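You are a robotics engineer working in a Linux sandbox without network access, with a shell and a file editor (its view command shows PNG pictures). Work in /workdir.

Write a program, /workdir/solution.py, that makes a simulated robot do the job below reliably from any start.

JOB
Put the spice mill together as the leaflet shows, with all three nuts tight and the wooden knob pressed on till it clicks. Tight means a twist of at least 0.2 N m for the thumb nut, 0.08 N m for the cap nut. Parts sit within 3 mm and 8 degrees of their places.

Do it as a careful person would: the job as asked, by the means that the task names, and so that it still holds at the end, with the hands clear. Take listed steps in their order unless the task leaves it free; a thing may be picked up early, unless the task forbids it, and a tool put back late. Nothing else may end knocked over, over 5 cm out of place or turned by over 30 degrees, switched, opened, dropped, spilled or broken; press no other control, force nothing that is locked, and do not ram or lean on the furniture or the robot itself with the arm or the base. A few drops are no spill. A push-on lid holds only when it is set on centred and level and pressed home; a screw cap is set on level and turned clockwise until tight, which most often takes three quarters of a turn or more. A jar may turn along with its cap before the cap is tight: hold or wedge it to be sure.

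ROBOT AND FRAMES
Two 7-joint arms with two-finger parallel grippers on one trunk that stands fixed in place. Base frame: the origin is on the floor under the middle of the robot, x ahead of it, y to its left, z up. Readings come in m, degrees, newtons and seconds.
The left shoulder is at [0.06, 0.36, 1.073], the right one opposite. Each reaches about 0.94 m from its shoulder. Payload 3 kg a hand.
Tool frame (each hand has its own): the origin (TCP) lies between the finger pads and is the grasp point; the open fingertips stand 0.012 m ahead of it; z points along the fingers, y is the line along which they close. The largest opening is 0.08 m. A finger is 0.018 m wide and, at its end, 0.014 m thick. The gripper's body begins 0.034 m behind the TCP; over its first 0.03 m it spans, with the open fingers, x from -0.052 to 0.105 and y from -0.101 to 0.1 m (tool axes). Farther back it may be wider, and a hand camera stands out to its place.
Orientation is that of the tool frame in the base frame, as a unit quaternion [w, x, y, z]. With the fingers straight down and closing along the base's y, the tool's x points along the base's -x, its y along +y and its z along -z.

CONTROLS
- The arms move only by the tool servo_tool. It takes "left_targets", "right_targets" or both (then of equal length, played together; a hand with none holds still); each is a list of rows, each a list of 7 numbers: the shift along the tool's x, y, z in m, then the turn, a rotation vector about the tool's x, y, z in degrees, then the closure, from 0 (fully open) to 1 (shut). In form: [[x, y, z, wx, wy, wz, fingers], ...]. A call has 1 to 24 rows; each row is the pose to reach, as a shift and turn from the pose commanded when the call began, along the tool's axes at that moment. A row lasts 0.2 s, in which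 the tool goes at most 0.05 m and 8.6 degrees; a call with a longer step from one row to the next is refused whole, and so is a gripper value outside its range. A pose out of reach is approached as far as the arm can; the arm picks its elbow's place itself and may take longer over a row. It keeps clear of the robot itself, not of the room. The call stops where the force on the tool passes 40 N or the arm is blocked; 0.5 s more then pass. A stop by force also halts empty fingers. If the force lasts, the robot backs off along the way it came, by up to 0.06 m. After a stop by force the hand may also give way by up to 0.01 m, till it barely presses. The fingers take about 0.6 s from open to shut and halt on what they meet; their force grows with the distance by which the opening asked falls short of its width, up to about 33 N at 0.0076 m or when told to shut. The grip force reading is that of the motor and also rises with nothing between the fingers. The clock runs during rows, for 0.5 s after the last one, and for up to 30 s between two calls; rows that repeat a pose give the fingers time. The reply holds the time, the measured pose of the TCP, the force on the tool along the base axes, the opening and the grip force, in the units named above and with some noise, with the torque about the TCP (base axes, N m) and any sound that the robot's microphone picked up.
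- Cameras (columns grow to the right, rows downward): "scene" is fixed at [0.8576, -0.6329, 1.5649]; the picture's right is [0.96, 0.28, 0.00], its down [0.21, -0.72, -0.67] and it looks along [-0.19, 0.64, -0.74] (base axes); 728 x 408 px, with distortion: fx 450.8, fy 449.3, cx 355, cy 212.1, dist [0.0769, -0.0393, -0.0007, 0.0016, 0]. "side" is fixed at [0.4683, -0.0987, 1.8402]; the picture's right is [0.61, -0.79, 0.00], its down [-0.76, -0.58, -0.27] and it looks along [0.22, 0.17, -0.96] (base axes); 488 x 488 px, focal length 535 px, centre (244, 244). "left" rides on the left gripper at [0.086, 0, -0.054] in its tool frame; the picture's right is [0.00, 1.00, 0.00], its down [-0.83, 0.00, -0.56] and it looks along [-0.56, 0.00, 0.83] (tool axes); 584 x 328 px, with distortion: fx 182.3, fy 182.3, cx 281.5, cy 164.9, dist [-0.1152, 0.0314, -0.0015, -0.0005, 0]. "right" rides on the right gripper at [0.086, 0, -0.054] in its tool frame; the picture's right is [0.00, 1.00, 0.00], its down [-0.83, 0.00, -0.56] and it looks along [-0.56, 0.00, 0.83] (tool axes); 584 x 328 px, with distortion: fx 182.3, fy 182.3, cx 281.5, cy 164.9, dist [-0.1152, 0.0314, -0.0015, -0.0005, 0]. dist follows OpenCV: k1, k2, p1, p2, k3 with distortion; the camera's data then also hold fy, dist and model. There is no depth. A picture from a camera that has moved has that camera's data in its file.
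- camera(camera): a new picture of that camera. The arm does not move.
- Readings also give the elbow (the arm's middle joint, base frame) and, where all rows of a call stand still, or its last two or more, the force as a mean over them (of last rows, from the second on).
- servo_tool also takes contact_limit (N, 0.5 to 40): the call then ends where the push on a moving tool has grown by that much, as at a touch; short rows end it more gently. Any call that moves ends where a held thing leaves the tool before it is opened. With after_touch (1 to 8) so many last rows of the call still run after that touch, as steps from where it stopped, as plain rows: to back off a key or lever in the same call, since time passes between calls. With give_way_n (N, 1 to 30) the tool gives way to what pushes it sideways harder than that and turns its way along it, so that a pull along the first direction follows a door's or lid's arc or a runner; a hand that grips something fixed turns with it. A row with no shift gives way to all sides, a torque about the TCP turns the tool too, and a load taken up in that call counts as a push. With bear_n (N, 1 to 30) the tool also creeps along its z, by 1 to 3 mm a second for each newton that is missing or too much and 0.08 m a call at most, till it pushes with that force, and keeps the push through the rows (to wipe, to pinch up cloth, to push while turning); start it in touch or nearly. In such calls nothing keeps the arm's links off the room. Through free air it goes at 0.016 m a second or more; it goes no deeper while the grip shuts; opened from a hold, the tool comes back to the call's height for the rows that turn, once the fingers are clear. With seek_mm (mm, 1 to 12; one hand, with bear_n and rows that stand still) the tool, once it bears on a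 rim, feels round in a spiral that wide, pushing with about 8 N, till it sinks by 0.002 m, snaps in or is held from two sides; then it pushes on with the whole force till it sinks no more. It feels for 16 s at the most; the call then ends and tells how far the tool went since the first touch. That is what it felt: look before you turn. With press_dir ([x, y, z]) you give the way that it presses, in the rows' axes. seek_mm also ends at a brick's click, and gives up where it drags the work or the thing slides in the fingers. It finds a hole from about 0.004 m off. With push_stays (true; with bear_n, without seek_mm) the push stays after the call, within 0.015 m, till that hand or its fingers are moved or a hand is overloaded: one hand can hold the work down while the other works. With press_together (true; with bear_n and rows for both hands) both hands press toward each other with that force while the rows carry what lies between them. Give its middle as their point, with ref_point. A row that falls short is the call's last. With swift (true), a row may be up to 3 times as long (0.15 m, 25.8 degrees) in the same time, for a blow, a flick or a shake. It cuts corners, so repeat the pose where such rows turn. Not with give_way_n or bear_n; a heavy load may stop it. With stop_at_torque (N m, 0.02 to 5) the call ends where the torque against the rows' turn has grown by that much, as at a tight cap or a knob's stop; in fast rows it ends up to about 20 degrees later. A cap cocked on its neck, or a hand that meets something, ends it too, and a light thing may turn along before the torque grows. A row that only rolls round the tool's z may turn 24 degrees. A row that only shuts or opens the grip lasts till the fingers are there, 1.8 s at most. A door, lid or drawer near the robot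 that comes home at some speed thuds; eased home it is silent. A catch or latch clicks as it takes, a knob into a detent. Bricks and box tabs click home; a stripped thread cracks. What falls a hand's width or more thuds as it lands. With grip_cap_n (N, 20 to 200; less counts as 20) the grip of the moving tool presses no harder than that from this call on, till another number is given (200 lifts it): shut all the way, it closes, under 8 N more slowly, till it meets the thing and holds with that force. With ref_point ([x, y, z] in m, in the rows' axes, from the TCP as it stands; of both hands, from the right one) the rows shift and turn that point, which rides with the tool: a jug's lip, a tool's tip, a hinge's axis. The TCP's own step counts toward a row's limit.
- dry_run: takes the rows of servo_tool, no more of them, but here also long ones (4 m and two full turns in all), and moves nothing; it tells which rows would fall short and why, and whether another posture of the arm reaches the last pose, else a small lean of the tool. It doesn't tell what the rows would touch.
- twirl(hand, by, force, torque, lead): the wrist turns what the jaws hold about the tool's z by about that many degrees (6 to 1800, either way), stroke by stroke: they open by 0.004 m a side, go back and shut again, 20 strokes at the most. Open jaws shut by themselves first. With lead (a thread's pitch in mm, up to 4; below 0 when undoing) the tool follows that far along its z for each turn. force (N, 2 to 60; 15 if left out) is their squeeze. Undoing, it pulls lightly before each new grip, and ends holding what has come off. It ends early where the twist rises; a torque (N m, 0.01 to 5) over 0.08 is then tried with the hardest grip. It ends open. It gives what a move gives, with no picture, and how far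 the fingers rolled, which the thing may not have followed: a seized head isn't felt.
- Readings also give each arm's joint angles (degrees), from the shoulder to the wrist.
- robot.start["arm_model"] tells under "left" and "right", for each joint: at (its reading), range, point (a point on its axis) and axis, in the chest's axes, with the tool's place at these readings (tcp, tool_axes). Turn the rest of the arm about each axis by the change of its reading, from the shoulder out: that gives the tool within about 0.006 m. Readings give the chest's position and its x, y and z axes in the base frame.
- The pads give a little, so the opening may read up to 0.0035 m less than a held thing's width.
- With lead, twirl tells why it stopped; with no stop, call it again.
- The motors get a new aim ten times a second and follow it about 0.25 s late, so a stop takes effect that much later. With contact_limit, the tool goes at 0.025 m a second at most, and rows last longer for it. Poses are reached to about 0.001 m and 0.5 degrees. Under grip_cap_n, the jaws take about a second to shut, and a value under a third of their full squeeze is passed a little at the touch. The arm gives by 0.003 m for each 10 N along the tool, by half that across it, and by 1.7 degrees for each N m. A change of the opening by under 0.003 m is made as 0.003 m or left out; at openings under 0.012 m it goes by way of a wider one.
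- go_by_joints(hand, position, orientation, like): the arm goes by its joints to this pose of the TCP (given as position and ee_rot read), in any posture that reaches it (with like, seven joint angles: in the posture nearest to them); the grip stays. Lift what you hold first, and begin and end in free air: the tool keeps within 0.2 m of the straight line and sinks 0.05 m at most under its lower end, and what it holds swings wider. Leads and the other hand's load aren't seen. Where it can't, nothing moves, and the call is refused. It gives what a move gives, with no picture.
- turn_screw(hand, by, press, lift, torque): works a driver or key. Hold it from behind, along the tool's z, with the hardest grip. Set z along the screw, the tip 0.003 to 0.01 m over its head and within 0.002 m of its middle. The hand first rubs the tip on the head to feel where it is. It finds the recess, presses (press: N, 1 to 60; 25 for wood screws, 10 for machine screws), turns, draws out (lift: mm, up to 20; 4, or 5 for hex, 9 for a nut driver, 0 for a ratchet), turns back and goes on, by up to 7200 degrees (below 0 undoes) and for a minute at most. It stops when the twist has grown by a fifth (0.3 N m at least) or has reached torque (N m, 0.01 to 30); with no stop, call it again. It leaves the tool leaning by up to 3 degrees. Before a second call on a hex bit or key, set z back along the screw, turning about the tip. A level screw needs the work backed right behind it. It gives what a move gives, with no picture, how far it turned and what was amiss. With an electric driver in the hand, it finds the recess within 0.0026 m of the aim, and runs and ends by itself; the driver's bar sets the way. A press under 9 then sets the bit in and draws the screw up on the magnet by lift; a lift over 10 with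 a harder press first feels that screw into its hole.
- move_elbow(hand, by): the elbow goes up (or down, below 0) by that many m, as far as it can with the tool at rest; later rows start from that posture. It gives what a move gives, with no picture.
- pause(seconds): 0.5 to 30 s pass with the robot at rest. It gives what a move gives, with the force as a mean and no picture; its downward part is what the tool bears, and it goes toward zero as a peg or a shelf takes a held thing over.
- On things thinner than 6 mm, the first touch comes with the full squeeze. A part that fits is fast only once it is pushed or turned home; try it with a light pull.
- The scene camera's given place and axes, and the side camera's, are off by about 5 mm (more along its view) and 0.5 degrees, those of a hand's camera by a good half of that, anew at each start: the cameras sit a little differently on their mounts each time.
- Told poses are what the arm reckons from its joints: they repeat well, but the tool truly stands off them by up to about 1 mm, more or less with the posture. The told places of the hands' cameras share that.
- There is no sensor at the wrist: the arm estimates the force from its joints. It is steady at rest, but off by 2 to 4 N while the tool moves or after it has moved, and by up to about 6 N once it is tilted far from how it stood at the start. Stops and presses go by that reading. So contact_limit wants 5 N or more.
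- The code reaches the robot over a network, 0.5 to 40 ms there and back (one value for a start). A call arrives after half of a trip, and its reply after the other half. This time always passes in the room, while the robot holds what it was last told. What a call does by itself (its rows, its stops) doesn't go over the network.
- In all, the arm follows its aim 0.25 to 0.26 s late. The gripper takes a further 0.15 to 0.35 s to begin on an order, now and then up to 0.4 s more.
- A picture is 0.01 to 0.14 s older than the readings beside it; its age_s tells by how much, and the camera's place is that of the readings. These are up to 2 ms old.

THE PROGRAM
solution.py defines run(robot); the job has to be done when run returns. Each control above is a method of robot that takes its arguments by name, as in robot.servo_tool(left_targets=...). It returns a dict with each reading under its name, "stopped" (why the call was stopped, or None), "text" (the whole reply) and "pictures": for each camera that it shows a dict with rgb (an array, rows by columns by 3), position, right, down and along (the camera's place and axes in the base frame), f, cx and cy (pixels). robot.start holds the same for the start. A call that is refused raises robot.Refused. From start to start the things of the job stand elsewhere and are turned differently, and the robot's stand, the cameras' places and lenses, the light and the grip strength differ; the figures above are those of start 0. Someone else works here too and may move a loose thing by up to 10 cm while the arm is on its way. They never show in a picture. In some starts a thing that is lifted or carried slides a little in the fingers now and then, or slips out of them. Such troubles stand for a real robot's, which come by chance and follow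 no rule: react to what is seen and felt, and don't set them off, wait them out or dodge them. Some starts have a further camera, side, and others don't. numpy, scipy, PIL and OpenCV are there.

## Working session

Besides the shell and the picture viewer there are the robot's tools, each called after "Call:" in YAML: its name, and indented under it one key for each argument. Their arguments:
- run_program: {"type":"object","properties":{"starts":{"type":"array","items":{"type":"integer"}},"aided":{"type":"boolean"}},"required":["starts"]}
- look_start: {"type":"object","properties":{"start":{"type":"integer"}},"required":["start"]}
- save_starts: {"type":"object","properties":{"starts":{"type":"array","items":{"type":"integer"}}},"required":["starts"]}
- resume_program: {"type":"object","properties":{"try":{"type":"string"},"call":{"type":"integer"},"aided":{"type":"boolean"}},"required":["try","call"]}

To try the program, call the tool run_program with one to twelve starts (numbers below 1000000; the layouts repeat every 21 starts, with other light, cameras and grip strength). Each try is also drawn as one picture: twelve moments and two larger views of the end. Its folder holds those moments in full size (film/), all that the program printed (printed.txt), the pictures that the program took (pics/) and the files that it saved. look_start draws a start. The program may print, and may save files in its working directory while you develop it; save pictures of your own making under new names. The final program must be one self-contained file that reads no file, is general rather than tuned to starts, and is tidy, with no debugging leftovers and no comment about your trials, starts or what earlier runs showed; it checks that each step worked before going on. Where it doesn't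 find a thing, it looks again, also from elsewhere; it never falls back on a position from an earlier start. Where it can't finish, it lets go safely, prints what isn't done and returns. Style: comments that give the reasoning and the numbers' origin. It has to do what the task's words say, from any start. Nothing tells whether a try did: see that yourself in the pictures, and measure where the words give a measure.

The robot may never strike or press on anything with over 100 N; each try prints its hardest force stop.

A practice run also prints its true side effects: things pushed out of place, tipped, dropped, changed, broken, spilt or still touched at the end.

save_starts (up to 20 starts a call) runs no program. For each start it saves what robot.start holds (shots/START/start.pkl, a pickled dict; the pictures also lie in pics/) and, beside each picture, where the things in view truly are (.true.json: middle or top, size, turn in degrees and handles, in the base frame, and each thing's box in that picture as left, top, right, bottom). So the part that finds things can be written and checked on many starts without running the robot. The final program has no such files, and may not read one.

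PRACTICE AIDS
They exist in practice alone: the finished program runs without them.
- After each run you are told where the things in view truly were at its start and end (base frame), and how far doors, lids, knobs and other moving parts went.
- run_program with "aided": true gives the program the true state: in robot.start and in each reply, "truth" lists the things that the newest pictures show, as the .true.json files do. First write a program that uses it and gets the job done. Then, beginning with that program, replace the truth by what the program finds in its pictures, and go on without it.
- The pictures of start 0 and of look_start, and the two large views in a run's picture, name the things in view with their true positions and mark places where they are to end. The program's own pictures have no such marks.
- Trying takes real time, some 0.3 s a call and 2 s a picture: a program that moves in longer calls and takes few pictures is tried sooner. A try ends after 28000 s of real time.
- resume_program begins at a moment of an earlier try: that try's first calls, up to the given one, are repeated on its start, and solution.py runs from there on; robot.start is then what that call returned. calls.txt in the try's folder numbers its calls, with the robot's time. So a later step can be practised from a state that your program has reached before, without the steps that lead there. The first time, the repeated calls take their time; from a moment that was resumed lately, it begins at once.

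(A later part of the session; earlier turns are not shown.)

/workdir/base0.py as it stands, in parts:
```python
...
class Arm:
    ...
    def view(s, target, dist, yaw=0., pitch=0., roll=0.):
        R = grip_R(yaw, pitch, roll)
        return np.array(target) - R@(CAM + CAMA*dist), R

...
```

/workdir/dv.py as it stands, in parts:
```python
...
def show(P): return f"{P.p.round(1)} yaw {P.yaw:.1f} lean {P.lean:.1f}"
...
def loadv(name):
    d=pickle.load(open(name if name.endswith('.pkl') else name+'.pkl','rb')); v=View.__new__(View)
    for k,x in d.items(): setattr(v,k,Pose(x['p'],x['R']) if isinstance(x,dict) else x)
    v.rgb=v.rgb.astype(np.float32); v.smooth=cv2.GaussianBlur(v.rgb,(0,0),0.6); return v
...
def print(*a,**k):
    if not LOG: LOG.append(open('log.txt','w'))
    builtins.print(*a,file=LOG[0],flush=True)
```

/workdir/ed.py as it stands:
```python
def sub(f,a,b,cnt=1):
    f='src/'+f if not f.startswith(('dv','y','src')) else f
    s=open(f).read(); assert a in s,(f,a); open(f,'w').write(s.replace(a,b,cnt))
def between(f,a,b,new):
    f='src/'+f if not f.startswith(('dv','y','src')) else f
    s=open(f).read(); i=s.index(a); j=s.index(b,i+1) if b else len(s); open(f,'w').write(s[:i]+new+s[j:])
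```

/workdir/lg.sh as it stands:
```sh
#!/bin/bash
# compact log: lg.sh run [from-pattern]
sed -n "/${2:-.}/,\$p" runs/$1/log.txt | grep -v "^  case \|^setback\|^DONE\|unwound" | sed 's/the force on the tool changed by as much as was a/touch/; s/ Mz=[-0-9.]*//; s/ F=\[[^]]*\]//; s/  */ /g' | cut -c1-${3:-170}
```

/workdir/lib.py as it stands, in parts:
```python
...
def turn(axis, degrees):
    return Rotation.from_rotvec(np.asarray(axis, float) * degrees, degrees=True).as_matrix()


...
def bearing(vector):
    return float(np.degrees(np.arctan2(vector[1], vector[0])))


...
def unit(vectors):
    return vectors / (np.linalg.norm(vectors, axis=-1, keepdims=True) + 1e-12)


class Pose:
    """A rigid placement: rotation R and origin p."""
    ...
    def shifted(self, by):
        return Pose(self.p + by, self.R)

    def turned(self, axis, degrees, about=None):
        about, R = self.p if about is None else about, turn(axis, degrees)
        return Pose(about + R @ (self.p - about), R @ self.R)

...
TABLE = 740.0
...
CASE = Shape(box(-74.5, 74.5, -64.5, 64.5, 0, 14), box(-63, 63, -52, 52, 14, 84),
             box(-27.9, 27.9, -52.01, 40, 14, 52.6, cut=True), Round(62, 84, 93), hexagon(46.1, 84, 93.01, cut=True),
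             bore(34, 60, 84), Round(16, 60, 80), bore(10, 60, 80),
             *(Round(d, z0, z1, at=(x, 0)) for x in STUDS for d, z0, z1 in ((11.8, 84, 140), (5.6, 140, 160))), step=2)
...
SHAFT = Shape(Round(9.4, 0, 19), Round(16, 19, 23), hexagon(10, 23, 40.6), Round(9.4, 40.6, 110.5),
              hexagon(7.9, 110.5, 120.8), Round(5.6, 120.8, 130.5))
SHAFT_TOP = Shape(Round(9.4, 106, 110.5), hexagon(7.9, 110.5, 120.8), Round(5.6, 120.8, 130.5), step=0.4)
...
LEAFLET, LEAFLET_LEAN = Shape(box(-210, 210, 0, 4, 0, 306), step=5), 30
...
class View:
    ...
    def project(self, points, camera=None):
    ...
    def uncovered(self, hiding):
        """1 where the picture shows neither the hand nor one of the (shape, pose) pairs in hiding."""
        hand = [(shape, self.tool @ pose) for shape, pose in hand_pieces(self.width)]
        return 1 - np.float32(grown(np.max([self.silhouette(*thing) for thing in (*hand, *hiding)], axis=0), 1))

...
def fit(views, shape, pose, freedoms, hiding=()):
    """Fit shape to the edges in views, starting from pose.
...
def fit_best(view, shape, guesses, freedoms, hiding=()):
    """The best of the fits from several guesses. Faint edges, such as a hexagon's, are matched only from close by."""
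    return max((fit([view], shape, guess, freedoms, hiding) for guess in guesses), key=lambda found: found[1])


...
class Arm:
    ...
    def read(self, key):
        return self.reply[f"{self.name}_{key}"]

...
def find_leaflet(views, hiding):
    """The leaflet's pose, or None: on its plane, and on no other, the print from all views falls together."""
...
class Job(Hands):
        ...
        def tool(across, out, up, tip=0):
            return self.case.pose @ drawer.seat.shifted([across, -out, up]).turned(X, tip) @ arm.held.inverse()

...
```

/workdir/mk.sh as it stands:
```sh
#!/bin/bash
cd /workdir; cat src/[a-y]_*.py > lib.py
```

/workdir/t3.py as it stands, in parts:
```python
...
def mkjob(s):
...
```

```bash
cd /workdir; cat > t10.py <<'E'
__name__='x'; exec(open('t3.py').read())
L={}
for s in list(range(24))+[42]:
    job,T=mkjob(s)
    if 'leaflet' in T: L.setdefault(s%21,set()).add((*T['leaflet'].p[:2].round().astype(int).tolist(),round(T['leaflet'].yaw)))
for f in glob.glob('runs/*/v*_truth.pkl'):
    s=int(f.split('start')[1].split('/')[0]); d=pickle.load(open(f,'rb'))
    if 'leaflet' in d: L.setdefault(s%21,set()).add((*d['leaflet'][0][:2].round().astype(int).tolist(),round(bearing(d['leaflet'][1][:,0]))))
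for k in sorted(L): print(k,L[k])
E
python3 t10.py; ./lg.sh 034_start54 "#96 sight" 200 | grep -v "found.*err [0-3]\.[0-9] \|insert" | head -40;  ./lg.sh 034_start54 . 200 | grep -v "found.*err [0-3]\.[0-9] \|insert" | head -34
```

```text
2 {(996, 65, -88)}
3 {(1009, 108, -90)}
12 {(1018, 109, -88)}
13 {(1016, 142, -92)}
14 {(1007, 32, -88)}
20 {(997, 70, -88)}
 #96 sight shaft moved [2.9 1.6 0. ] 0.0 q 0.71 | slid [ 1.5 1.1 -9.1] q 0.79 w=8.7
 shaft yaw 2.53 0.6
MISHAP Mishap('the shaft does not go onto its place') ['t=556 p=[757.3 95.6 917.8] w=9.0 g=27.5 ']
 truth shaft [758. 96. 802.] tilt 0 | in case [ 0. 0. 62.] -49
#170 survey t=762 cpu=95 {'shaft': (784, 219, 759, 90)}
 found holder 0.08 [808.2 231.5 740. ] yaw 71.5 lean 0.0[err 32.4 7d tilt 0]
 found shaft 0.15 [809. 231.1 744. ] yaw 67.7 lean 0.1[err 27.8 0d tilt 90]
 found shaft 0.13 [780.3 221.1 747. ] yaw 63.9 lean 0.0[err 4.2 0d tilt 90]
 unwind t=774 p=[444.7 322.5 804.4] w=80.0 g=0.1 [-89.6, 51.7, 67.9, 158.4, -149.6, 38.4, -79.9]
 unwind t=788 p=[519.1 370.6 803.9] w=80.0 g=0.1 [89.6, -62.1, -114.4, 146.4, -142.2, 35.6, -98.3]
 #191 examined shaft 0.24 [540.8 331.2 748.8] yaw 90.0 lean 92.0[err 267.8 0d tilt 90]
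 unwind t=798 p=[509.1 263.2 804.3] w=80.0 g=0.0 [113.2, -47.1, -115.7, 147.0, -141.8, 37.9, -71.1]
 #194 examined shaft 0.28 [1062.1 -109.9 748.8] yaw 0.2 lean 92.0[err 430.7 0d tilt 90]
 found shaft 0.25 None
 #197 inspect shaft high 2.6 lean 0 q 0.13
MISHAP Mishap('not found: shaft') ['t=823 p=[634.7 111.2 917.8] w=79.8 g=0.0 ']
#199 survey t=858 cpu=106 {'shaft': (784, 219, 759, 90)}
 found shaft -0.17 [779.9 222.1 747. ] yaw 64.1 lean 0.0[err 5.1 0d tilt 90]
 #214 examined shaft 0.19 [921.6 323.8 748.8] yaw -180.0 lean 92.0[err 173.0 0d tilt 90]
 #215 examined shaft 0.23 [ 933.1 -113.8 748.8] yaw -176.1 lean 92.0[err 364.7 0d tilt 90]
 found shaft 0.12 None
 #218 inspect shaft high 1.9 lean 0 q 0.13
MISHAP Mishap('not found: shaft') ['t=891 p=[635.1 77.1 918.3] w=79.8 g=0.0 ']
#220 survey t=925 cpu=116 {'shaft': (784, 219, 759, 90)}
 found shaft 0.08 [775.1 220.4 747. ] yaw 63.9 lean 0.0[err 9.0 0d tilt 90]
 #235 examined shaft 0.26 [ 986.4 -111.3 748.8] yaw -177.1 lean 92.0[err 387.3 0d tilt 90]
 #236 examined shaft 0.22 [ 851.1 -381.9 748.8] yaw 178.7 lean 92.0[err 604.6 0d tilt 90]
 #237 examined shaft 0.19 [921. 309.7 748.8] yaw -173.5 lean 92.0[err 164.3 0d tilt 90]
 found shaft 0.19 None
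 #240 inspect shaft high -2.0 lean 0 q 0.17
MISHAP Mishap('the shaft was not found') ['t=974 p=[640.2 54.4 917.7] w=80.0 g=0.0 ']
#242 survey t=1012 cpu=128 {'shaft': (784, 219, 759, 90)}
 unwind t=1023 p=[450.1 239.5 803.5] w=80.0 g=0.1 [-74.6, 53.0, 67.1, 155.1, -147.9, 38.6, -81.0]
 unwind t=1037 p=[532.2 270.3 803.2] w=80.0 g=0.0 [105.6, -61.5, -115.3, 142.6, -141.2, 34.3, -96.9]
 #261 examined shaft 0.22 [538.5 290.2 748.8] yaw 91.1 lean 92.0[err 255.6 0d tilt 90]
 unwind t=1049 p=[497.9 168.6 804. ] w=80.0 g=0.0 [127.3, -47.8, -117.1, 143.6, -139.9, 36.5, -72.7]
 unwind t=1057 p=[446.1 284.8 803.8] w=80.0 g=0.0 [99.2, -48.4, -112.8, 156.8, -150.3, 36.4, -75.9]
 unwind t=1067 p=[525.6 323.2 804. ] w=80.0 g=0.0 [97.1, -61.4, -114.8, 144.9, -142.1, 34.8, -97.0]
 #268 examined shaft 0.21 [537.9 161.5 748.8] yaw -91.9 lean 92.0[err 252.7 0d tilt 90]
 unwind t=1077 p=[503.3 217.5 804.1] w=80.0 g=0.1 [120.6, -46.3, -116.6, 145.7, -141.6, 37.0, -70.3]
#1 survey t=39 cpu=1 {}
mount left [ 0.25 -1.04 -2.97] [-0.26 0.29 0. ] [758.3 96.1 740. ] yaw -81.3 lean 0.0 0.91
mount right [-1.87 -0.5 4.61] [ 0.04 0.2 -0.2 ] [758.3 95.3 740. ] yaw -81.3 lean 0.0 0.89
 truth case [758. 96. 740.] tilt 0 | in case [0. 0. 0.] 0
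plan drawer at [652.3 251.2 740. ] yaw -93.0 lean 0.0: right cost 3.2 tilt 45->45 wind -3->9 goal [693.1 85.3 754. ] yaw -81.3 lean 0.0 t=99
 #21 confirm drawer moved [ 0.7 -1.4] -0.1 lean 0 q 0.67
 #22 confirm drawer moved [ 0. -0.] -0.2 lean 0 q 0.63
 #23 confirm drawer moved [-0.2 0.1] 0.1 lean 0 q 0.58
 grasped t=130 p=[648.8 249.6 769.8] w=59.7 g=27.2 59
 #25 sight drawer moved [ 0.2 -0.7 0. ] 0.2 q 0.57 | slid [ 0.2 -1.1 0.8] q 0.65 w=59.7
 slide t=139 p=[628.6 76.3 785.2] w=59.4 g=25.7 touch drawer False 0 0
 slid t=139 p=[628.6 76.3 785.2] w=59.4 g=25.7 touch drawer [-2.00e-02 -7.62e+01 1.33e+00]
 slide t=144 p=[628.4 75.8 785.1] w=59.4 g=26.6 touch drawer False 0.9 0
 slid t=144 p=[628.4 75.8 785.1] w=59.4 g=26.6 touch drawer [ 0.39 -76.47 1.23]
 slide t=148 p=[622. 77.5 785.1] w=59.4 g=26.7 touch drawer False -0.9 0
 slid t=148 p=[622. 77.5 785.1] w=59.4 g=26.7 touch drawer [ -2.34 -82.67 1.21]
 slide t=152 p=[628.5 76.5 785.1] w=59.4 g=26.0 touch drawer False 0 -1
 slid t=152 p=[628.5 76.5 785.1] w=59.4 g=26.0 touch drawer [ -0.31 -76.39 1.21]
 slide t=156 p=[628.7 76.4 785.6] w=59.4 g=26.3 touch drawer False 0 1
 slid t=156 p=[628.7 76.4 785.6] w=59.4 g=26.3 touch drawer [ -0.21 -76.05 1.73]
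 slide t=159 p=[622.6 74.3 784.9] w=59.4 g=26.2 touch drawer False 1.8 0
 slid t=159 p=[622.6 74.3 784.9] w=59.4 g=26.2 touch drawer [ 0.99 -82.35 1.04]
 slide t=161 p=[621.4 76.8 785. ] w=59.4 g=26.0 touch drawer False -1.8 0
 slid t=161 p=[621.4 76.8 785. ] w=59.4 g=26.0 touch drawer [ -1.7 -83.15 1.14]
 slide t=165 p=[624.6 75.1 784.8] w=59.4 g=25.5 touch drawer False 1 -1
 slid t=165 p=[624.6 75.1 784.8] w=59.4 g=25.5 touch drawer [ 0.5 -80.52 0.91]
 slide t=169 p=[622.2 77. 784.9] w=59.4 g=26.1 touch drawer False -1 -1
 slid t=169 p=[622.2 77. 784.9] w=59.4 g=26.1 touch drawer [ -1.79 -82.41 1.03]
 slide t=173 p=[623.3 74.9 786. ] w=59.4 g=26.0 touch drawer False 1 1
 slid t=173 p=[623.3 74.9 786. ] w=59.4 g=26.0 touch drawer [ 0.6 -81.6 2.14]
 slide t=176 p=[628.4 76.9 785.6] w=59.4 g=26.2 touch drawer False -1 1
 slid t=176 p=[628.4 76.9 785.6] w=59.4 g=26.2 touch drawer [ -0.74 -76.35 1.72]
 slide t=180 p=[628.3 76.5 786.8] w=59.4 g=26.1 touch drawer False 0 2
 slid t=180 p=[628.3 76.5 786.8] w=59.4 g=26.1 touch drawer [ -0.32 -76.46 2.93]
```

```bash
cd /workdir; ./lg.sh 034_start54 "slid t=180" 200 | grep -v "found.*err [0-3]\.[0-9] \|insert" | head -24; cat > t11.py <<'E'
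exec(open('lib.py').read()); exec(open('dv.py').read().split('_servo=')[0])
import glob
for f in sorted(glob.glob('runs/03[134]*/v*_sight_shaft.pkl')):
    v=loadv(f); g=Pose(v.meta[1],v.meta[2]); pads=unit(v.tool.R[:,1]*[1,1,0]); fr=[("slide", np.cross(pads, Z), 3), ("slide", pads, 1)]
    print(f[5:18],' '.join(f"{fit([v],SHAFT,g.shifted(-Z*d),fr)[1]:.2f}" for d in range(-2,24,2)),end=' | ')
    p,q=fit_best(v,SHAFT,[g.shifted(-Z*d) for d in (0,8,16)],[*fr,("slide",Z,5)]); print((p.p-g.p).round(1),round(q,2))
E
python3 t11.py; cat sv.py
```

```text
 slid t=180 p=[628.3 76.5 786.8] w=59.4 g=26.1 touch drawer [ -0.32 -76.46 2.93]
 slide t=184 p=[621.4 76.4 784.7] w=59.4 g=26.0 touch drawer False 0 -2
 slid t=184 p=[621.4 76.4 784.7] w=59.4 g=26.0 touch drawer [ -1.27 -83.3 0.83]
MISHAP Mishap('the drawer does not go into its slot') ['t=185 p=[614.4 74.5 785.5] w=59.4 g=26.3 ']
 truth drawer [613.3 74.1 737. ] tilt 11 | in case [ -1. -146.4 -3. ] -1
#54 survey t=232 cpu=48 {}
 unwind t=261 p=[572.1 266.3 804.4] w=80.0 g=0.1 [-60.7, 50.4, 59.2, 135.1, -138.8, 30.0, -80.3]
 #72 examined drawer 0.76 [648. 251.1 740. ] yaw -93.6 lean 0.0[err 0.2 0d tilt 0]
plan drawer at [648. 251.1 740. ] yaw -93.6 lean 0.0: right cost 3.0 tilt 45->45 wind -4->9 goal [692.9 85.3 754. ] yaw -81.2 lean 0.0 t=273
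 #75 confirm drawer moved [ 0.8 -0.7] -0.4 lean 0 q 0.61
 #76 confirm drawer moved [ 0.3 -0.1] -0.1 lean 0 q 0.60
 #77 confirm drawer moved [-0.6 0.2] 0.1 lean 0 q 0.56
 grasped t=311 p=[644.2 250.6 769.8] w=59.7 g=26.6 59
 #79 sight drawer moved [ 0.2 -0.9 0. ] 1.2 q 0.60 | slid [-0.4 -0.8 1.3] q 0.60 w=59.7
 slide t=322 p=[632. 77. 784.4] w=59.7 g=26.1 drawer True 0 0
 slid t=326 p=[689.5 85.2 783.6] w=59.7 g=27.4 drawer [ 0.28 -14.25 -0.22]
 truth drawer [694.3 86.1 754. ] tilt 0 | in case [ -0.2 -64.5 14. ] -1
 unwind t=331 p=[650.4 79. 782.6] w=35.7 g=0.1 [30.7, 50.5, 6.2, 91.7, -101.6, 22.7, -61.0]
 pushed t=343 p=[683. 83.6 789.9] w=35.7 g=0.1 drawer -0.87
 truth drawer [707.3 87.6 754. ] tilt 0 | in case [ 0.4 -51.3 14. ] 0
plan shaft at [807.3 235.1 747. ] yaw 67.7 lean 0.0: left cost 0.8 tilt 35->35 wind 28->19 goal [758.7 95.3 800.5] yaw 58.7 lean 0.0 t=345
 unwind t=349 p=[ 611.2 429.9 1089.9] w=25.8 g=0.1 [76.9, 22.6, -92.2, 114.0, 24.5, 68.8, -135.1]
 #92 confirm shaft moved [-0.8 0.1] 0.0 lean 0 q 0.77
 #93 confirm shaft moved [ 0.5 -0.2] 0.0 lean 0 q 0.85
031_start0/v0 0.78 0.79 0.76 0.73 0.60 0.59 0.61 0.61 0.59 0.59 0.58 0.58 0.62 | [ 0.8 -0.3  2.1] 0.77
031_start2/v0 0.65 0.58 0.54 0.53 0.53 0.55 0.56 0.57 0.57 0.56 0.55 0.56 0.56 | [ 1.2 -1.1  2.7] 0.66
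031_start4/v0 0.71 0.66 0.61 0.61 0.53 0.50 0.58 0.60 0.53 0.50 0.52 0.50 0.54 | [ 0.5 -0.8  1.4] 0.69
031_start9/v0 0.59 0.56 0.56 0.53 0.52 0.49 0.50 0.53 0.56 0.50 0.51 0.51 0.50 | [ 1.2 -0.2  3.4] 0.59
033_start21/v 0.80 0.81 0.78 0.76 0.71 0.73 0.71 0.60 0.69 0.69 0.69 0.65 0.54 | [0.6 0.  0.1] 0.81
033_start24/v 0.79 0.75 0.70 0.69 0.64 0.67 0.66 0.64 0.61 0.61 0.68 0.70 0.71 | [0.3 0.3 0.5] 0.75
033_start27/v 0.70 0.70 0.67 0.70 0.63 0.61 0.63 0.61 0.61 0.61 0.64 0.64 0.61 | [-0.1 -1.   0.6] 0.7
033_start28/v 0.72 0.75 0.70 0.70 0.61 0.60 0.58 0.63 0.57 0.57 0.58 0.59 0.57 | [ 0.6  0.4 -0.4] 0.75
033_start28/v 0.67 0.70 0.73 0.74 0.76 0.73 0.69 0.69 0.61 0.66 0.63 0.62 0.62 | [ 1.   0.1 -2.3] 0.74
033_start34/v 0.75 0.71 0.66 0.66 0.67 0.55 0.50 0.58 0.61 0.60 0.62 0.61 0.58 | [ 1.7 -0.6  3.4] 0.77
033_start37/v 0.61 0.59 0.55 0.52 0.52 0.51 0.42 0.44 0.46 0.51 0.54 0.52 0.51 | [ 1.4 -0.7  2.1] 0.61
033_start40/v 0.79 0.83 0.79 0.76 0.70 0.68 0.68 0.67 0.66 0.68 0.68 0.68 0.68 | [-0.4 -0.5  0.6] 0.8
033_start41/v 0.69 0.66 0.68 0.68 0.63 0.48 0.53 0.52 0.56 0.54 0.56 0.56 0.46 | [0.1 0.1 1.2] 0.68
034_start45/v 0.68 0.70 0.65 0.62 0.63 0.66 0.63 0.68 0.64 0.68 0.69 0.67 0.65 | [-0.2  0.5  0.3] 0.7
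034_start49/v 0.66 0.66 0.62 0.59 0.60 0.57 0.57 0.55 0.54 0.46 0.51 0.64 0.65 | [ 1.2 -0.1  1.2] 0.67
034_start52/v 0.70 0.71 0.65 0.66 0.68 0.66 0.64 0.60 0.58 0.54 0.59 0.60 0.59 | [ 3.2  0.5 -3.5] 0.7
034_start54/v 0.69 0.71 0.72 0.73 0.76 0.79 0.79 0.82 0.80 0.76 0.80 0.77 0.81 | [ 1.6  1.1 -8.1] 0.8
034_start55/v 0.75 0.74 0.75 0.69 0.69 0.60 0.64 0.64 0.62 0.59 0.57 0.54 0.56 | [0.1 0.1 0.2] 0.73
034_start56/v 0.55 0.51 0.51 0.51 0.50 0.54 0.51 0.46 0.49 0.41 0.45 0.49 0.48 | [-0.2 -1.  -0.9] 0.52
034_start57/v 0.72 0.71 0.63 0.62 0.63 0.63 0.61 0.63 0.63 0.62 0.62 0.58 0.62 | [0.7 0.1 1.6] 0.72
034_start59/v 0.62 0.62 0.60 0.58 0.63 0.60 0.56 0.56 0.54 0.55 0.62 0.61 0.58 | [ 1.6 -0.4  2. ] 0.63
034_start60/v 0.72 0.76 0.70 0.64 0.60 0.57 0.59 0.56 0.55 0.54 0.51 0.56 0.58 | [ 1.4 -0.6  1.2] 0.75
034_start61/v 0.67 0.70 0.72 0.67 0.69 0.66 0.64 0.60 0.61 0.62 0.66 0.63 0.59 | [-0.8 -0.2 -1.7] 0.73
034_start62/v 0.68 0.73 0.71 0.67 0.62 0.60 0.60 0.57 0.64 0.63 0.71 0.59 0.59 | [ 0.3  0.2 -0. ] 0.73
"""sv.py out.png file...: overlay saved single views, cropped round the part"""
import sys
exec(open('lib.py').read()); exec(open('dv.py').read().split('import builtins')[0])
P=make_parts(); tiles=[]
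for f in sys.argv[2:]:
    v=loadv(f); m=getattr(v,'meta',None)
    items=[(P[m[0]].shape,Pose(m[1],m[2]))] if m and len(m)>2 else []
    overlay(v,items,'/tmp/o',4); im=cv2.imread('/tmp/o.png')
    c=v.project(items[0][1](items[0][0].middle))*4 if items else np.array(im.shape[1::-1])/2
    x,y=np.clip(c.astype(int),[350,280],[im.shape[1]-350,im.shape[0]-280])
    t=im[y-280:y+280,x-350:x+350].copy(); cv2.putText(t,f[-40:],(5,20),0,0.6,(255,0,0),2); tiles.append(t)
while len(tiles)%2: tiles.append(tiles[0]*0)
cv2.imwrite(sys.argv[1],np.vstack([np.hstack(tiles[i:i+2]) for i in range(0,len(tiles),2)]))
```

```bash
cd /workdir; python3 sv.py o.png runs/034_start54/v096_sight_shaft.pkl runs/034_start55/v*_sight_shaft.pkl runs/034_start54/v025_sight_drawer.pkl runs/034_start54/v079_sight_drawer.pkl
```

```text
(no output)
```

View /workdir/o.png

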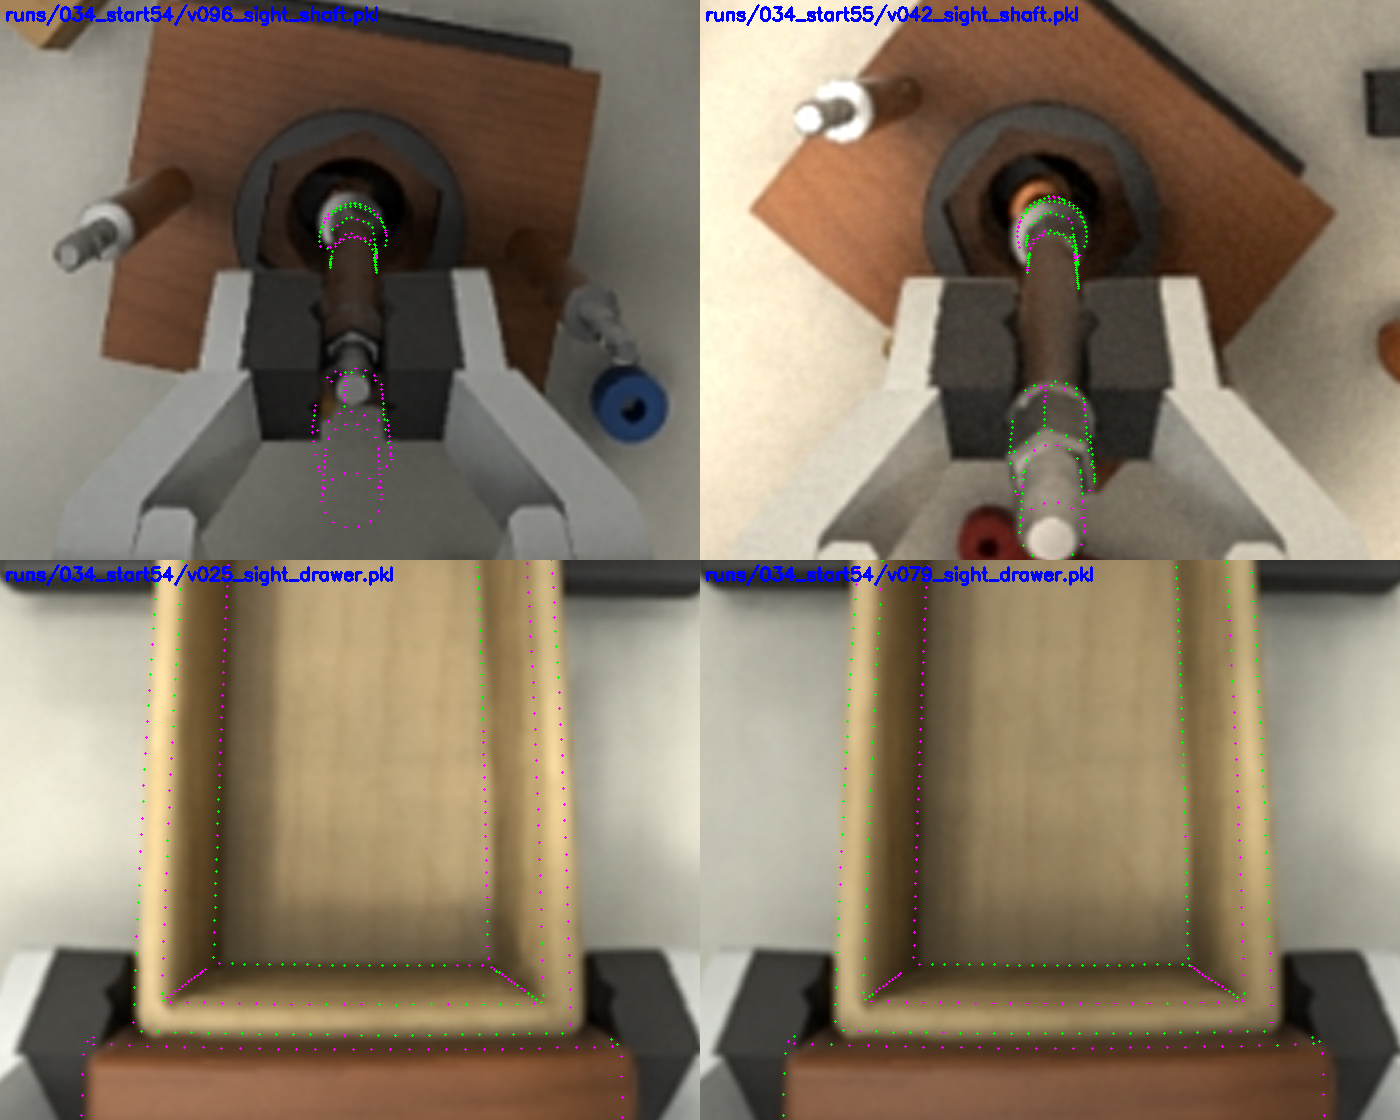

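```bash
cd /workdir; cat > t11.py <<'E'
exec(open('lib.py').read()); exec(open('dv.py').read().split('_servo=')[0])
import glob
for f in sorted(glob.glob('runs/03[134]*/v*_sight_shaft.pkl')):
    v=loadv(f); g=Pose(v.meta[1],v.meta[2]); pads=unit(v.tool.R[:,1]*[1,1,0]); al=np.cross(pads, Z); fr=[("slide", al, 3), ("slide", pads, 1)]
    p,q=fit([v],SHAFT,g,fr); t0=time.time()
    r=[fit_best(v,SHAFT_TOP,[g.shifted(-Z*d).turned(Z,s) for s in range(-30,30,20)],[("slide", al, 1.5), ("slide", pads, 1), ("spin", Z, 10), ("slide", Z, 2)]) for d in range(0,25,4)]
    b=max(r,key=lambda x:x[1])
    print(f[5:18],' '.join(f"{x[1]:.2f}" for x in r),'|',(b[0].p-g.p).round(1),round(b[0].yaw-g.yaw),round(time.time()-t0,1))
E
python3 t11.py
cat > t12.py <<'E'
__name__='x'; exec(open('t3.py').read())
for d in sorted(glob.glob('runs/034*')):
    V=[loadv(f'{d}/v001_sv{i}') for i in (3,4,5,9,10,11)]; T=pickle.load(open(f'{d}/v001_truth.pkl','rb')); s=int(d.split('start')[1])
    L=find_leaflet(V,[(CASE,Pose(*T['case'][:2]))]); 
    print(s%21,L and show(L), 'leaflet' in T and (Pose(*T['leaflet'][:2])@Pose([0,-96.5,0])).p.round())
E
python3 t12.py
```

```text
031_start0/v0 0.81 0.78 0.60 0.55 0.52 0.57 0.55 | [ 0.7 -0.1  2.1] -29 0.7
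031_start2/v0 0.70 0.68 0.50 0.48 0.50 0.50 0.50 | [ 1.2 -1.2  2.7] 1 0.7
031_start4/v0 0.65 0.65 0.53 0.49 0.48 0.55 0.56 | [ 0.3 -0.1  1.2] -29 0.7
031_start9/v0 0.66 0.55 0.54 0.53 0.52 0.50 0.47 | [ 2.  -0.4  5.1] -30 0.7
033_start21/v 0.78 0.79 0.71 0.71 0.65 0.53 0.62 | [-0.1 -0.1 -0.9] -29 0.6
033_start24/v 0.82 0.82 0.54 0.53 0.52 0.57 0.57 | [0.5 0.5 1.8] -30 0.7
033_start27/v 0.72 0.70 0.48 0.50 0.47 0.52 0.56 | [-0.4 -1.4  0.8] -29 0.6
033_start28/v 0.77 0.75 0.50 0.53 0.53 0.48 0.46 | [0.7 0.1 1.1] -28 0.7
033_start28/v 0.36 0.74 0.76 0.76 0.53 0.50 0.47 | [-1.1  0.8 -9.5] 30 0.6
033_start34/v 0.69 0.70 0.62 0.50 0.50 0.45 0.47 | [ 0.5 -0.3  0.4] 1 0.6
033_start37/v 0.58 0.54 0.54 0.50 0.50 0.50 0.40 | [ 1.6 -0.7  2.8] 19 0.6
033_start40/v 0.79 0.78 0.56 0.57 0.50 0.58 0.49 | [ 0.5 -0.7  2. ] -26 0.6
033_start41/v 0.66 0.61 0.50 0.52 0.53 0.49 0.49 | [ 0.3 -0.1  2. ] -29 0.6
034_start45/v 0.68 0.69 0.65 0.63 0.64 0.55 0.52 | [-0.3  0.9  0.8] -32 0.6
034_start49/v 0.82 0.82 0.48 0.52 0.48 0.46 0.51 | [1.  0.1 1.1] -30 0.6
034_start52/v 0.70 0.66 0.58 0.56 0.54 0.56 0.56 | [ 0.2 -0.5  0.5] 2 0.6
034_start54/v 0.49 0.52 0.59 0.61 0.63 0.63 0.64 | [ -1.2  -1.5 -28.2] 11 0.6
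034_start55/v 0.68 0.67 0.50 0.52 0.51 0.55 0.56 | [0.2 0.1 0.3] -2 0.6
034_start56/v 0.45 0.46 0.47 0.48 0.49 0.47 0.49 | [  2.8  -0.8 -19.2] -33 0.6
034_start57/v 0.69 0.69 0.62 0.64 0.64 0.53 0.53 | [ 0.  -0.2  1.4] -31 0.6
034_start59/v 0.58 0.57 0.54 0.49 0.59 0.53 0.58 | [  1.4  -1.3 -12.5] -26 0.6
034_start60/v 0.80 0.80 0.52 0.55 0.56 0.52 0.48 | [ 1.2 -1.   0.7] -59 0.6
034_start61/v 0.70 0.72 0.63 0.62 0.62 0.61 0.56 | [-0.5 -0.4 -0.9] 29 0.6
034_start62/v 0.71 0.72 0.61 0.61 0.61 0.52 0.54 | [-0.9  0.3 -1.7] 29 0.6
3 [910.4  90.  740. ] yaw -89.0 lean 30.0 False
5 [891.7   5.  740. ] yaw -86.0 lean 30.0 False
7 [927.8  10.  740. ] yaw -89.0 lean 30.0 False
10 [897.2  49.8 740. ] yaw -84.5 lean 30.0 False
12 [921.4 104.9 740. ] yaw -87.5 lean 30.0 False
13 [912.7 134.9 740. ] yaw -92.0 lean 30.0 [920. 145. 740.]
14 [908.3 -15.  740. ] yaw -89.0 lean 30.0 False
15 [913.  30. 740.] yaw -92.0 lean 30.0 False
17 [910.3  65.  740. ] yaw -92.0 lean 30.0 False
18 [899.9  55.  740. ] yaw -92.0 lean 30.0 False
19 [911.6  45.  740. ] yaw -92.0 lean 30.0 False
20 [898.9  69.9 740. ] yaw -87.5 lean 30.0 False
```

```bash
cd /workdir; cat > t12.py <<'E'
__name__='x'; exec(open('t3.py').read())
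ims=[]
for d in ['runs/034_start56','runs/034_start45','runs/034_start55','runs/034_start47']:
    V=[loadv(f'{d}/v001_sv{i}') for i in (3,4,5,9,10,11)]; T=pickle.load(open(f'{d}/v001_truth.pkl','rb')); s=int(d.split('start')[1])
    L=find_leaflet(V,[(CASE,Pose(*T['case'][:2]))]); 
    B=np.stack(np.meshgrid(np.arange(-320,321,1.0),[0],np.arange(200,-40,-1.0)),-1)[0].transpose(1,0,2)
    tot=0;w=0
    for v in V:
        px=np.float32(v.project(L(B))); m=cv2.remap(v.uncovered([(CASE,Pose(*T['case'][:2]))]),px,None,cv2.INTER_LINEAR)[...,None]
        tot=tot+cv2.remap(v.rgb,px,None,cv2.INTER_LINEAR)*m; w=w+m
    im=(tot/(w+1e-3)).astype(np.uint8); im[:,[110,530]]=(255,0,0); ims.append(im)
cv2.imwrite('o.png',np.vstack([np.hstack(ims[:2]),np.hstack(ims[2:])])[...,::-1])
V=[loadv(f'runs/034_start56/v001_sv{i}') for i in (3,4,9,10)]
cv2.imwrite('o2.png',np.vstack([np.hstack([v.rgb for v in V[:2]]),np.hstack([v.rgb for v in V[2:]])])[...,::-1].astype(np.uint8))
E
python3 t12.py
```

```text
(no output)
```

View /workdir/o.png

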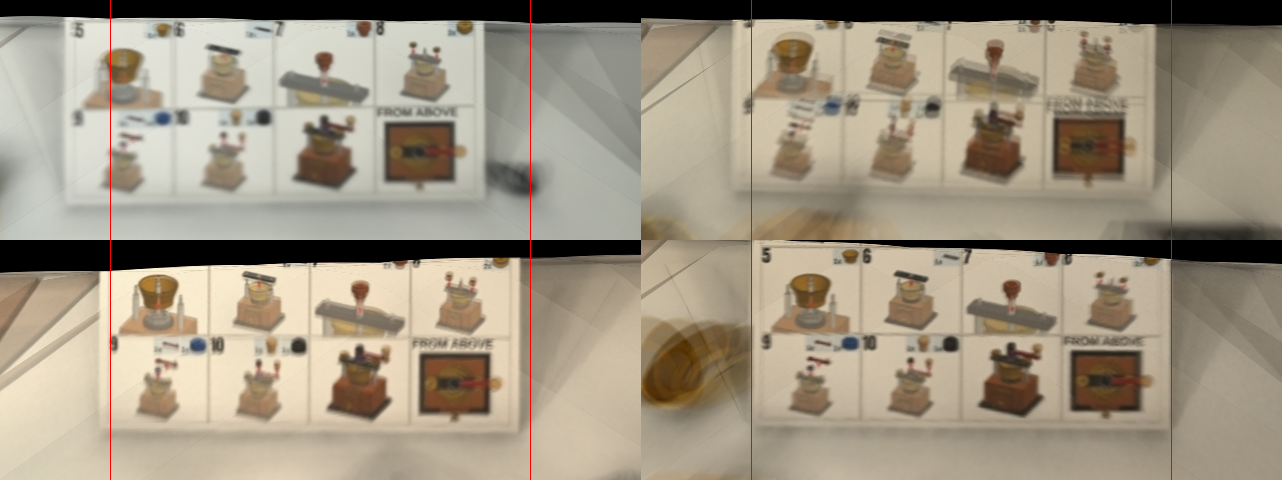

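View /workdir/o2.png

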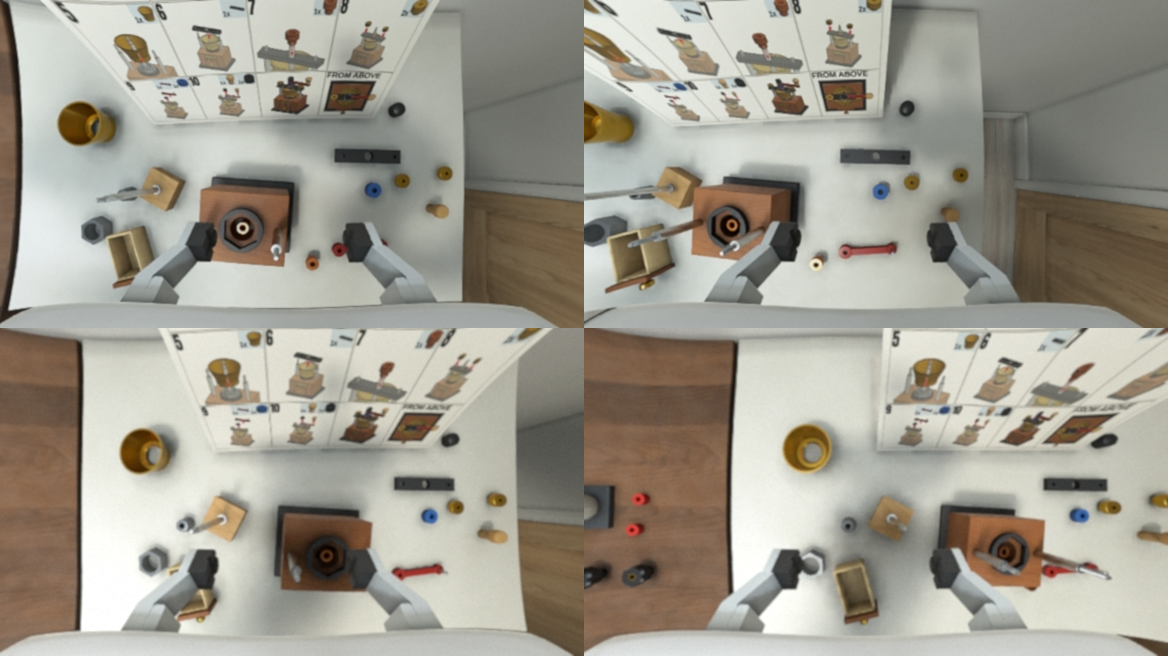

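```bash
cd /workdir; cat > e_.py <<'E'
from ed import *
between('f_find.py','''def find_leaflet''',None,'''def find_leaflet(views, hiding):
    """The leaflet's pose, or None: on its plane, and on no other, the print from all views falls together."""
    greys = [np.log(view.rgb.mean(2) + 10) for view in views]
    details = [(cv2.GaussianBlur(grey, (0, 0), 1.5) - cv2.GaussianBlur(grey, (0, 0), 6)) * view.uncovered(hiding) for view, grey in zip(views, greys)]

    def laid(pose, step, top):
        board = pose(np.stack(np.meshgrid(np.arange(-500, 501, step), [0], np.arange(25, top, 5.0)), -1)[0])
        return np.array([cv2.remap(detail, np.float32(view.project(board)), None, cv2.INTER_LINEAR) for view, detail in zip(views, details)])

    def agreement(pose):
        seen = laid(pose, 5, 130)
        return (seen.sum(0) ** 2).sum() / (seen ** 2).sum()

    def standing(x, yaw):
        return Pose([x, 0, TABLE], turn(Z, yaw) @ turn(X, -LEAFLET_LEAN))

    x, yaw = max(itertools.product(range(860, 1050, 6), range(-110, -69, 3)), key=lambda option: agreement(standing(*option)))
    pose = max((standing(x + dx, yaw + by) for dx in range(-4, 5, 2) for by in (-1.5, 0, 1.5)), key=agreement)
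    # Five dark upright rules, 100 mm apart, frame its pictures and tell where its middle is.
    rules = np.maximum(-np.percentile(laid(pose, 2, 180).sum(0), 70, axis=1), 0) ** 0.5
    middle = np.convolve(rules, np.arange(201) % 50 == 0, "same").argmax()
    return pose @ Pose(X * (2 * middle - 500)) if agreement(pose) > 2 else None
''')
E
python3 e_.py; ./mk.sh; cat > t12.py <<'E'
__name__='x'; exec(open('t3.py').read())
ims=[]; out={}
for d in sorted(glob.glob('runs/03[134]*')):
    V=[loadv(f'{d}/v001_sv{i}') for i in (3,4,5,9,10,11)]; T=pickle.load(open(f'{d}/v001_truth.pkl','rb')); s=int(d.split('start')[1])
    L=find_leaflet(V,[(CASE,Pose(*T['case'][:2]))]); out[s%21]=(L.p,L.R)
    B=np.stack(np.meshgrid(np.arange(-320,321,2.0),[0],np.arange(200,-40,-2.0)),-1)[0].transpose(1,0,2)
    tot=0;w=0
    for v in V:
        px=np.float32(v.project(L(B))); m=cv2.remap(v.uncovered([(CASE,Pose(*T['case'][:2]))]),px,None,cv2.INTER_LINEAR)[...,None]
        tot=tot+cv2.remap(v.rgb,px,None,cv2.INTER_LINEAR)*m; w=w+m
    im=(tot/(w+1e-3)).astype(np.uint8); im[:,[55,265]]=(255,0,0); cv2.putText(im,str(s%21),(2,110),0,0.6,(255,0,0),2); ims.append(im)
while len(ims)%4: ims.append(ims[0]*0)
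cv2.imwrite('o.png',np.vstack([np.hstack(ims[i:i+4]) for i in range(0,len(ims),4)])[...,::-1]); pickle.dump(out,open('leaflets.pkl','wb')); print(sorted(out))
E
python3 t12.py
```

```text
[0, 2, 3, 4, 5, 6, 7, 9, 10, 12, 13, 14, 15, 16, 17, 18, 19, 20]
```

View /workdir/o.png

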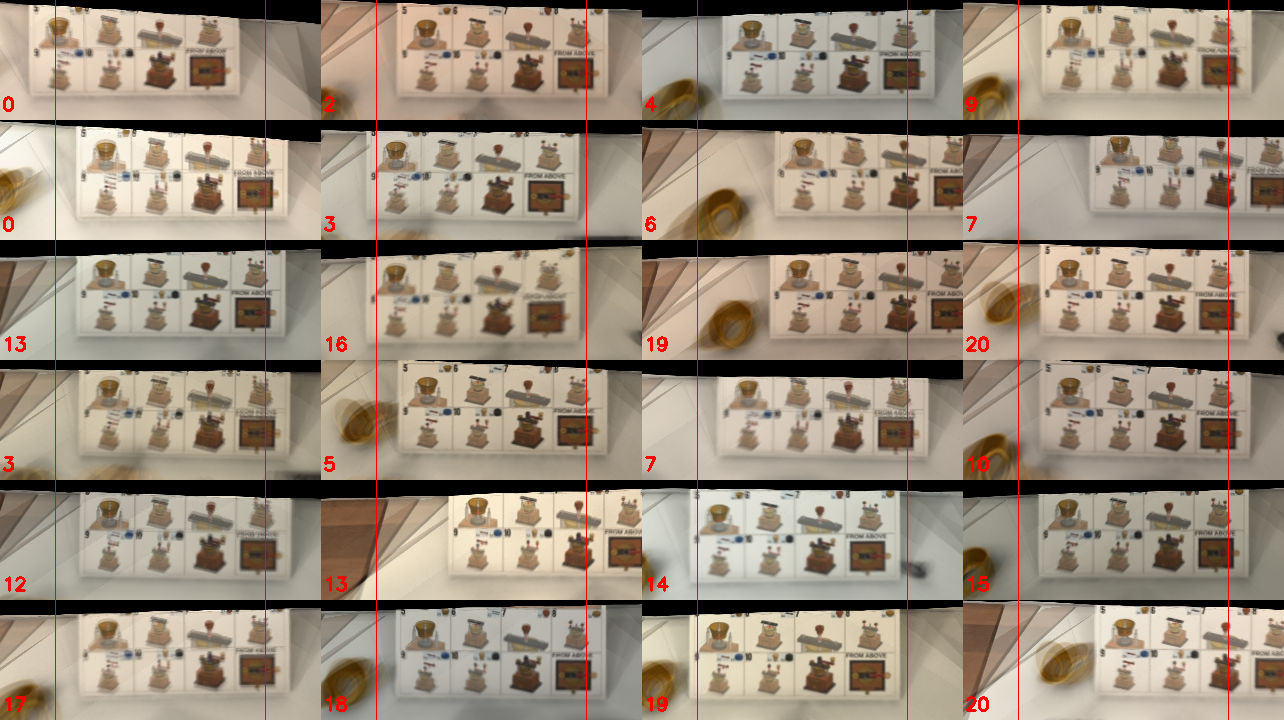

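```bash
cd /workdir; cat > e_.py <<'E'
from ed import *
between('f_find.py','''    # Five dark upright''','''    return pose @ Pose(X''','''    # Its two lowest rows of four drawings, 100 mm apart, tell where its middle is. A part beside it shows in one row at most.
    seen = laid(pose, 2, 180)
    rows = np.array_split(np.maximum(seen.sum(0) ** 2 - (seen ** 2).sum(0), 0), 2, axis=1)
    drawn = np.minimum(*(row.mean(1) for row in rows)) ** 0.25
    middle = np.convolve(drawn, 1 - np.cos(np.arange(201) * np.pi / 25), "same").argmax()
''')
E
python3 e_.py; ./mk.sh; python3 t12.py
```

```text
[0, 2, 3, 4, 5, 6, 7, 9, 10, 12, 13, 14, 15, 16, 17, 18, 19, 20]
```

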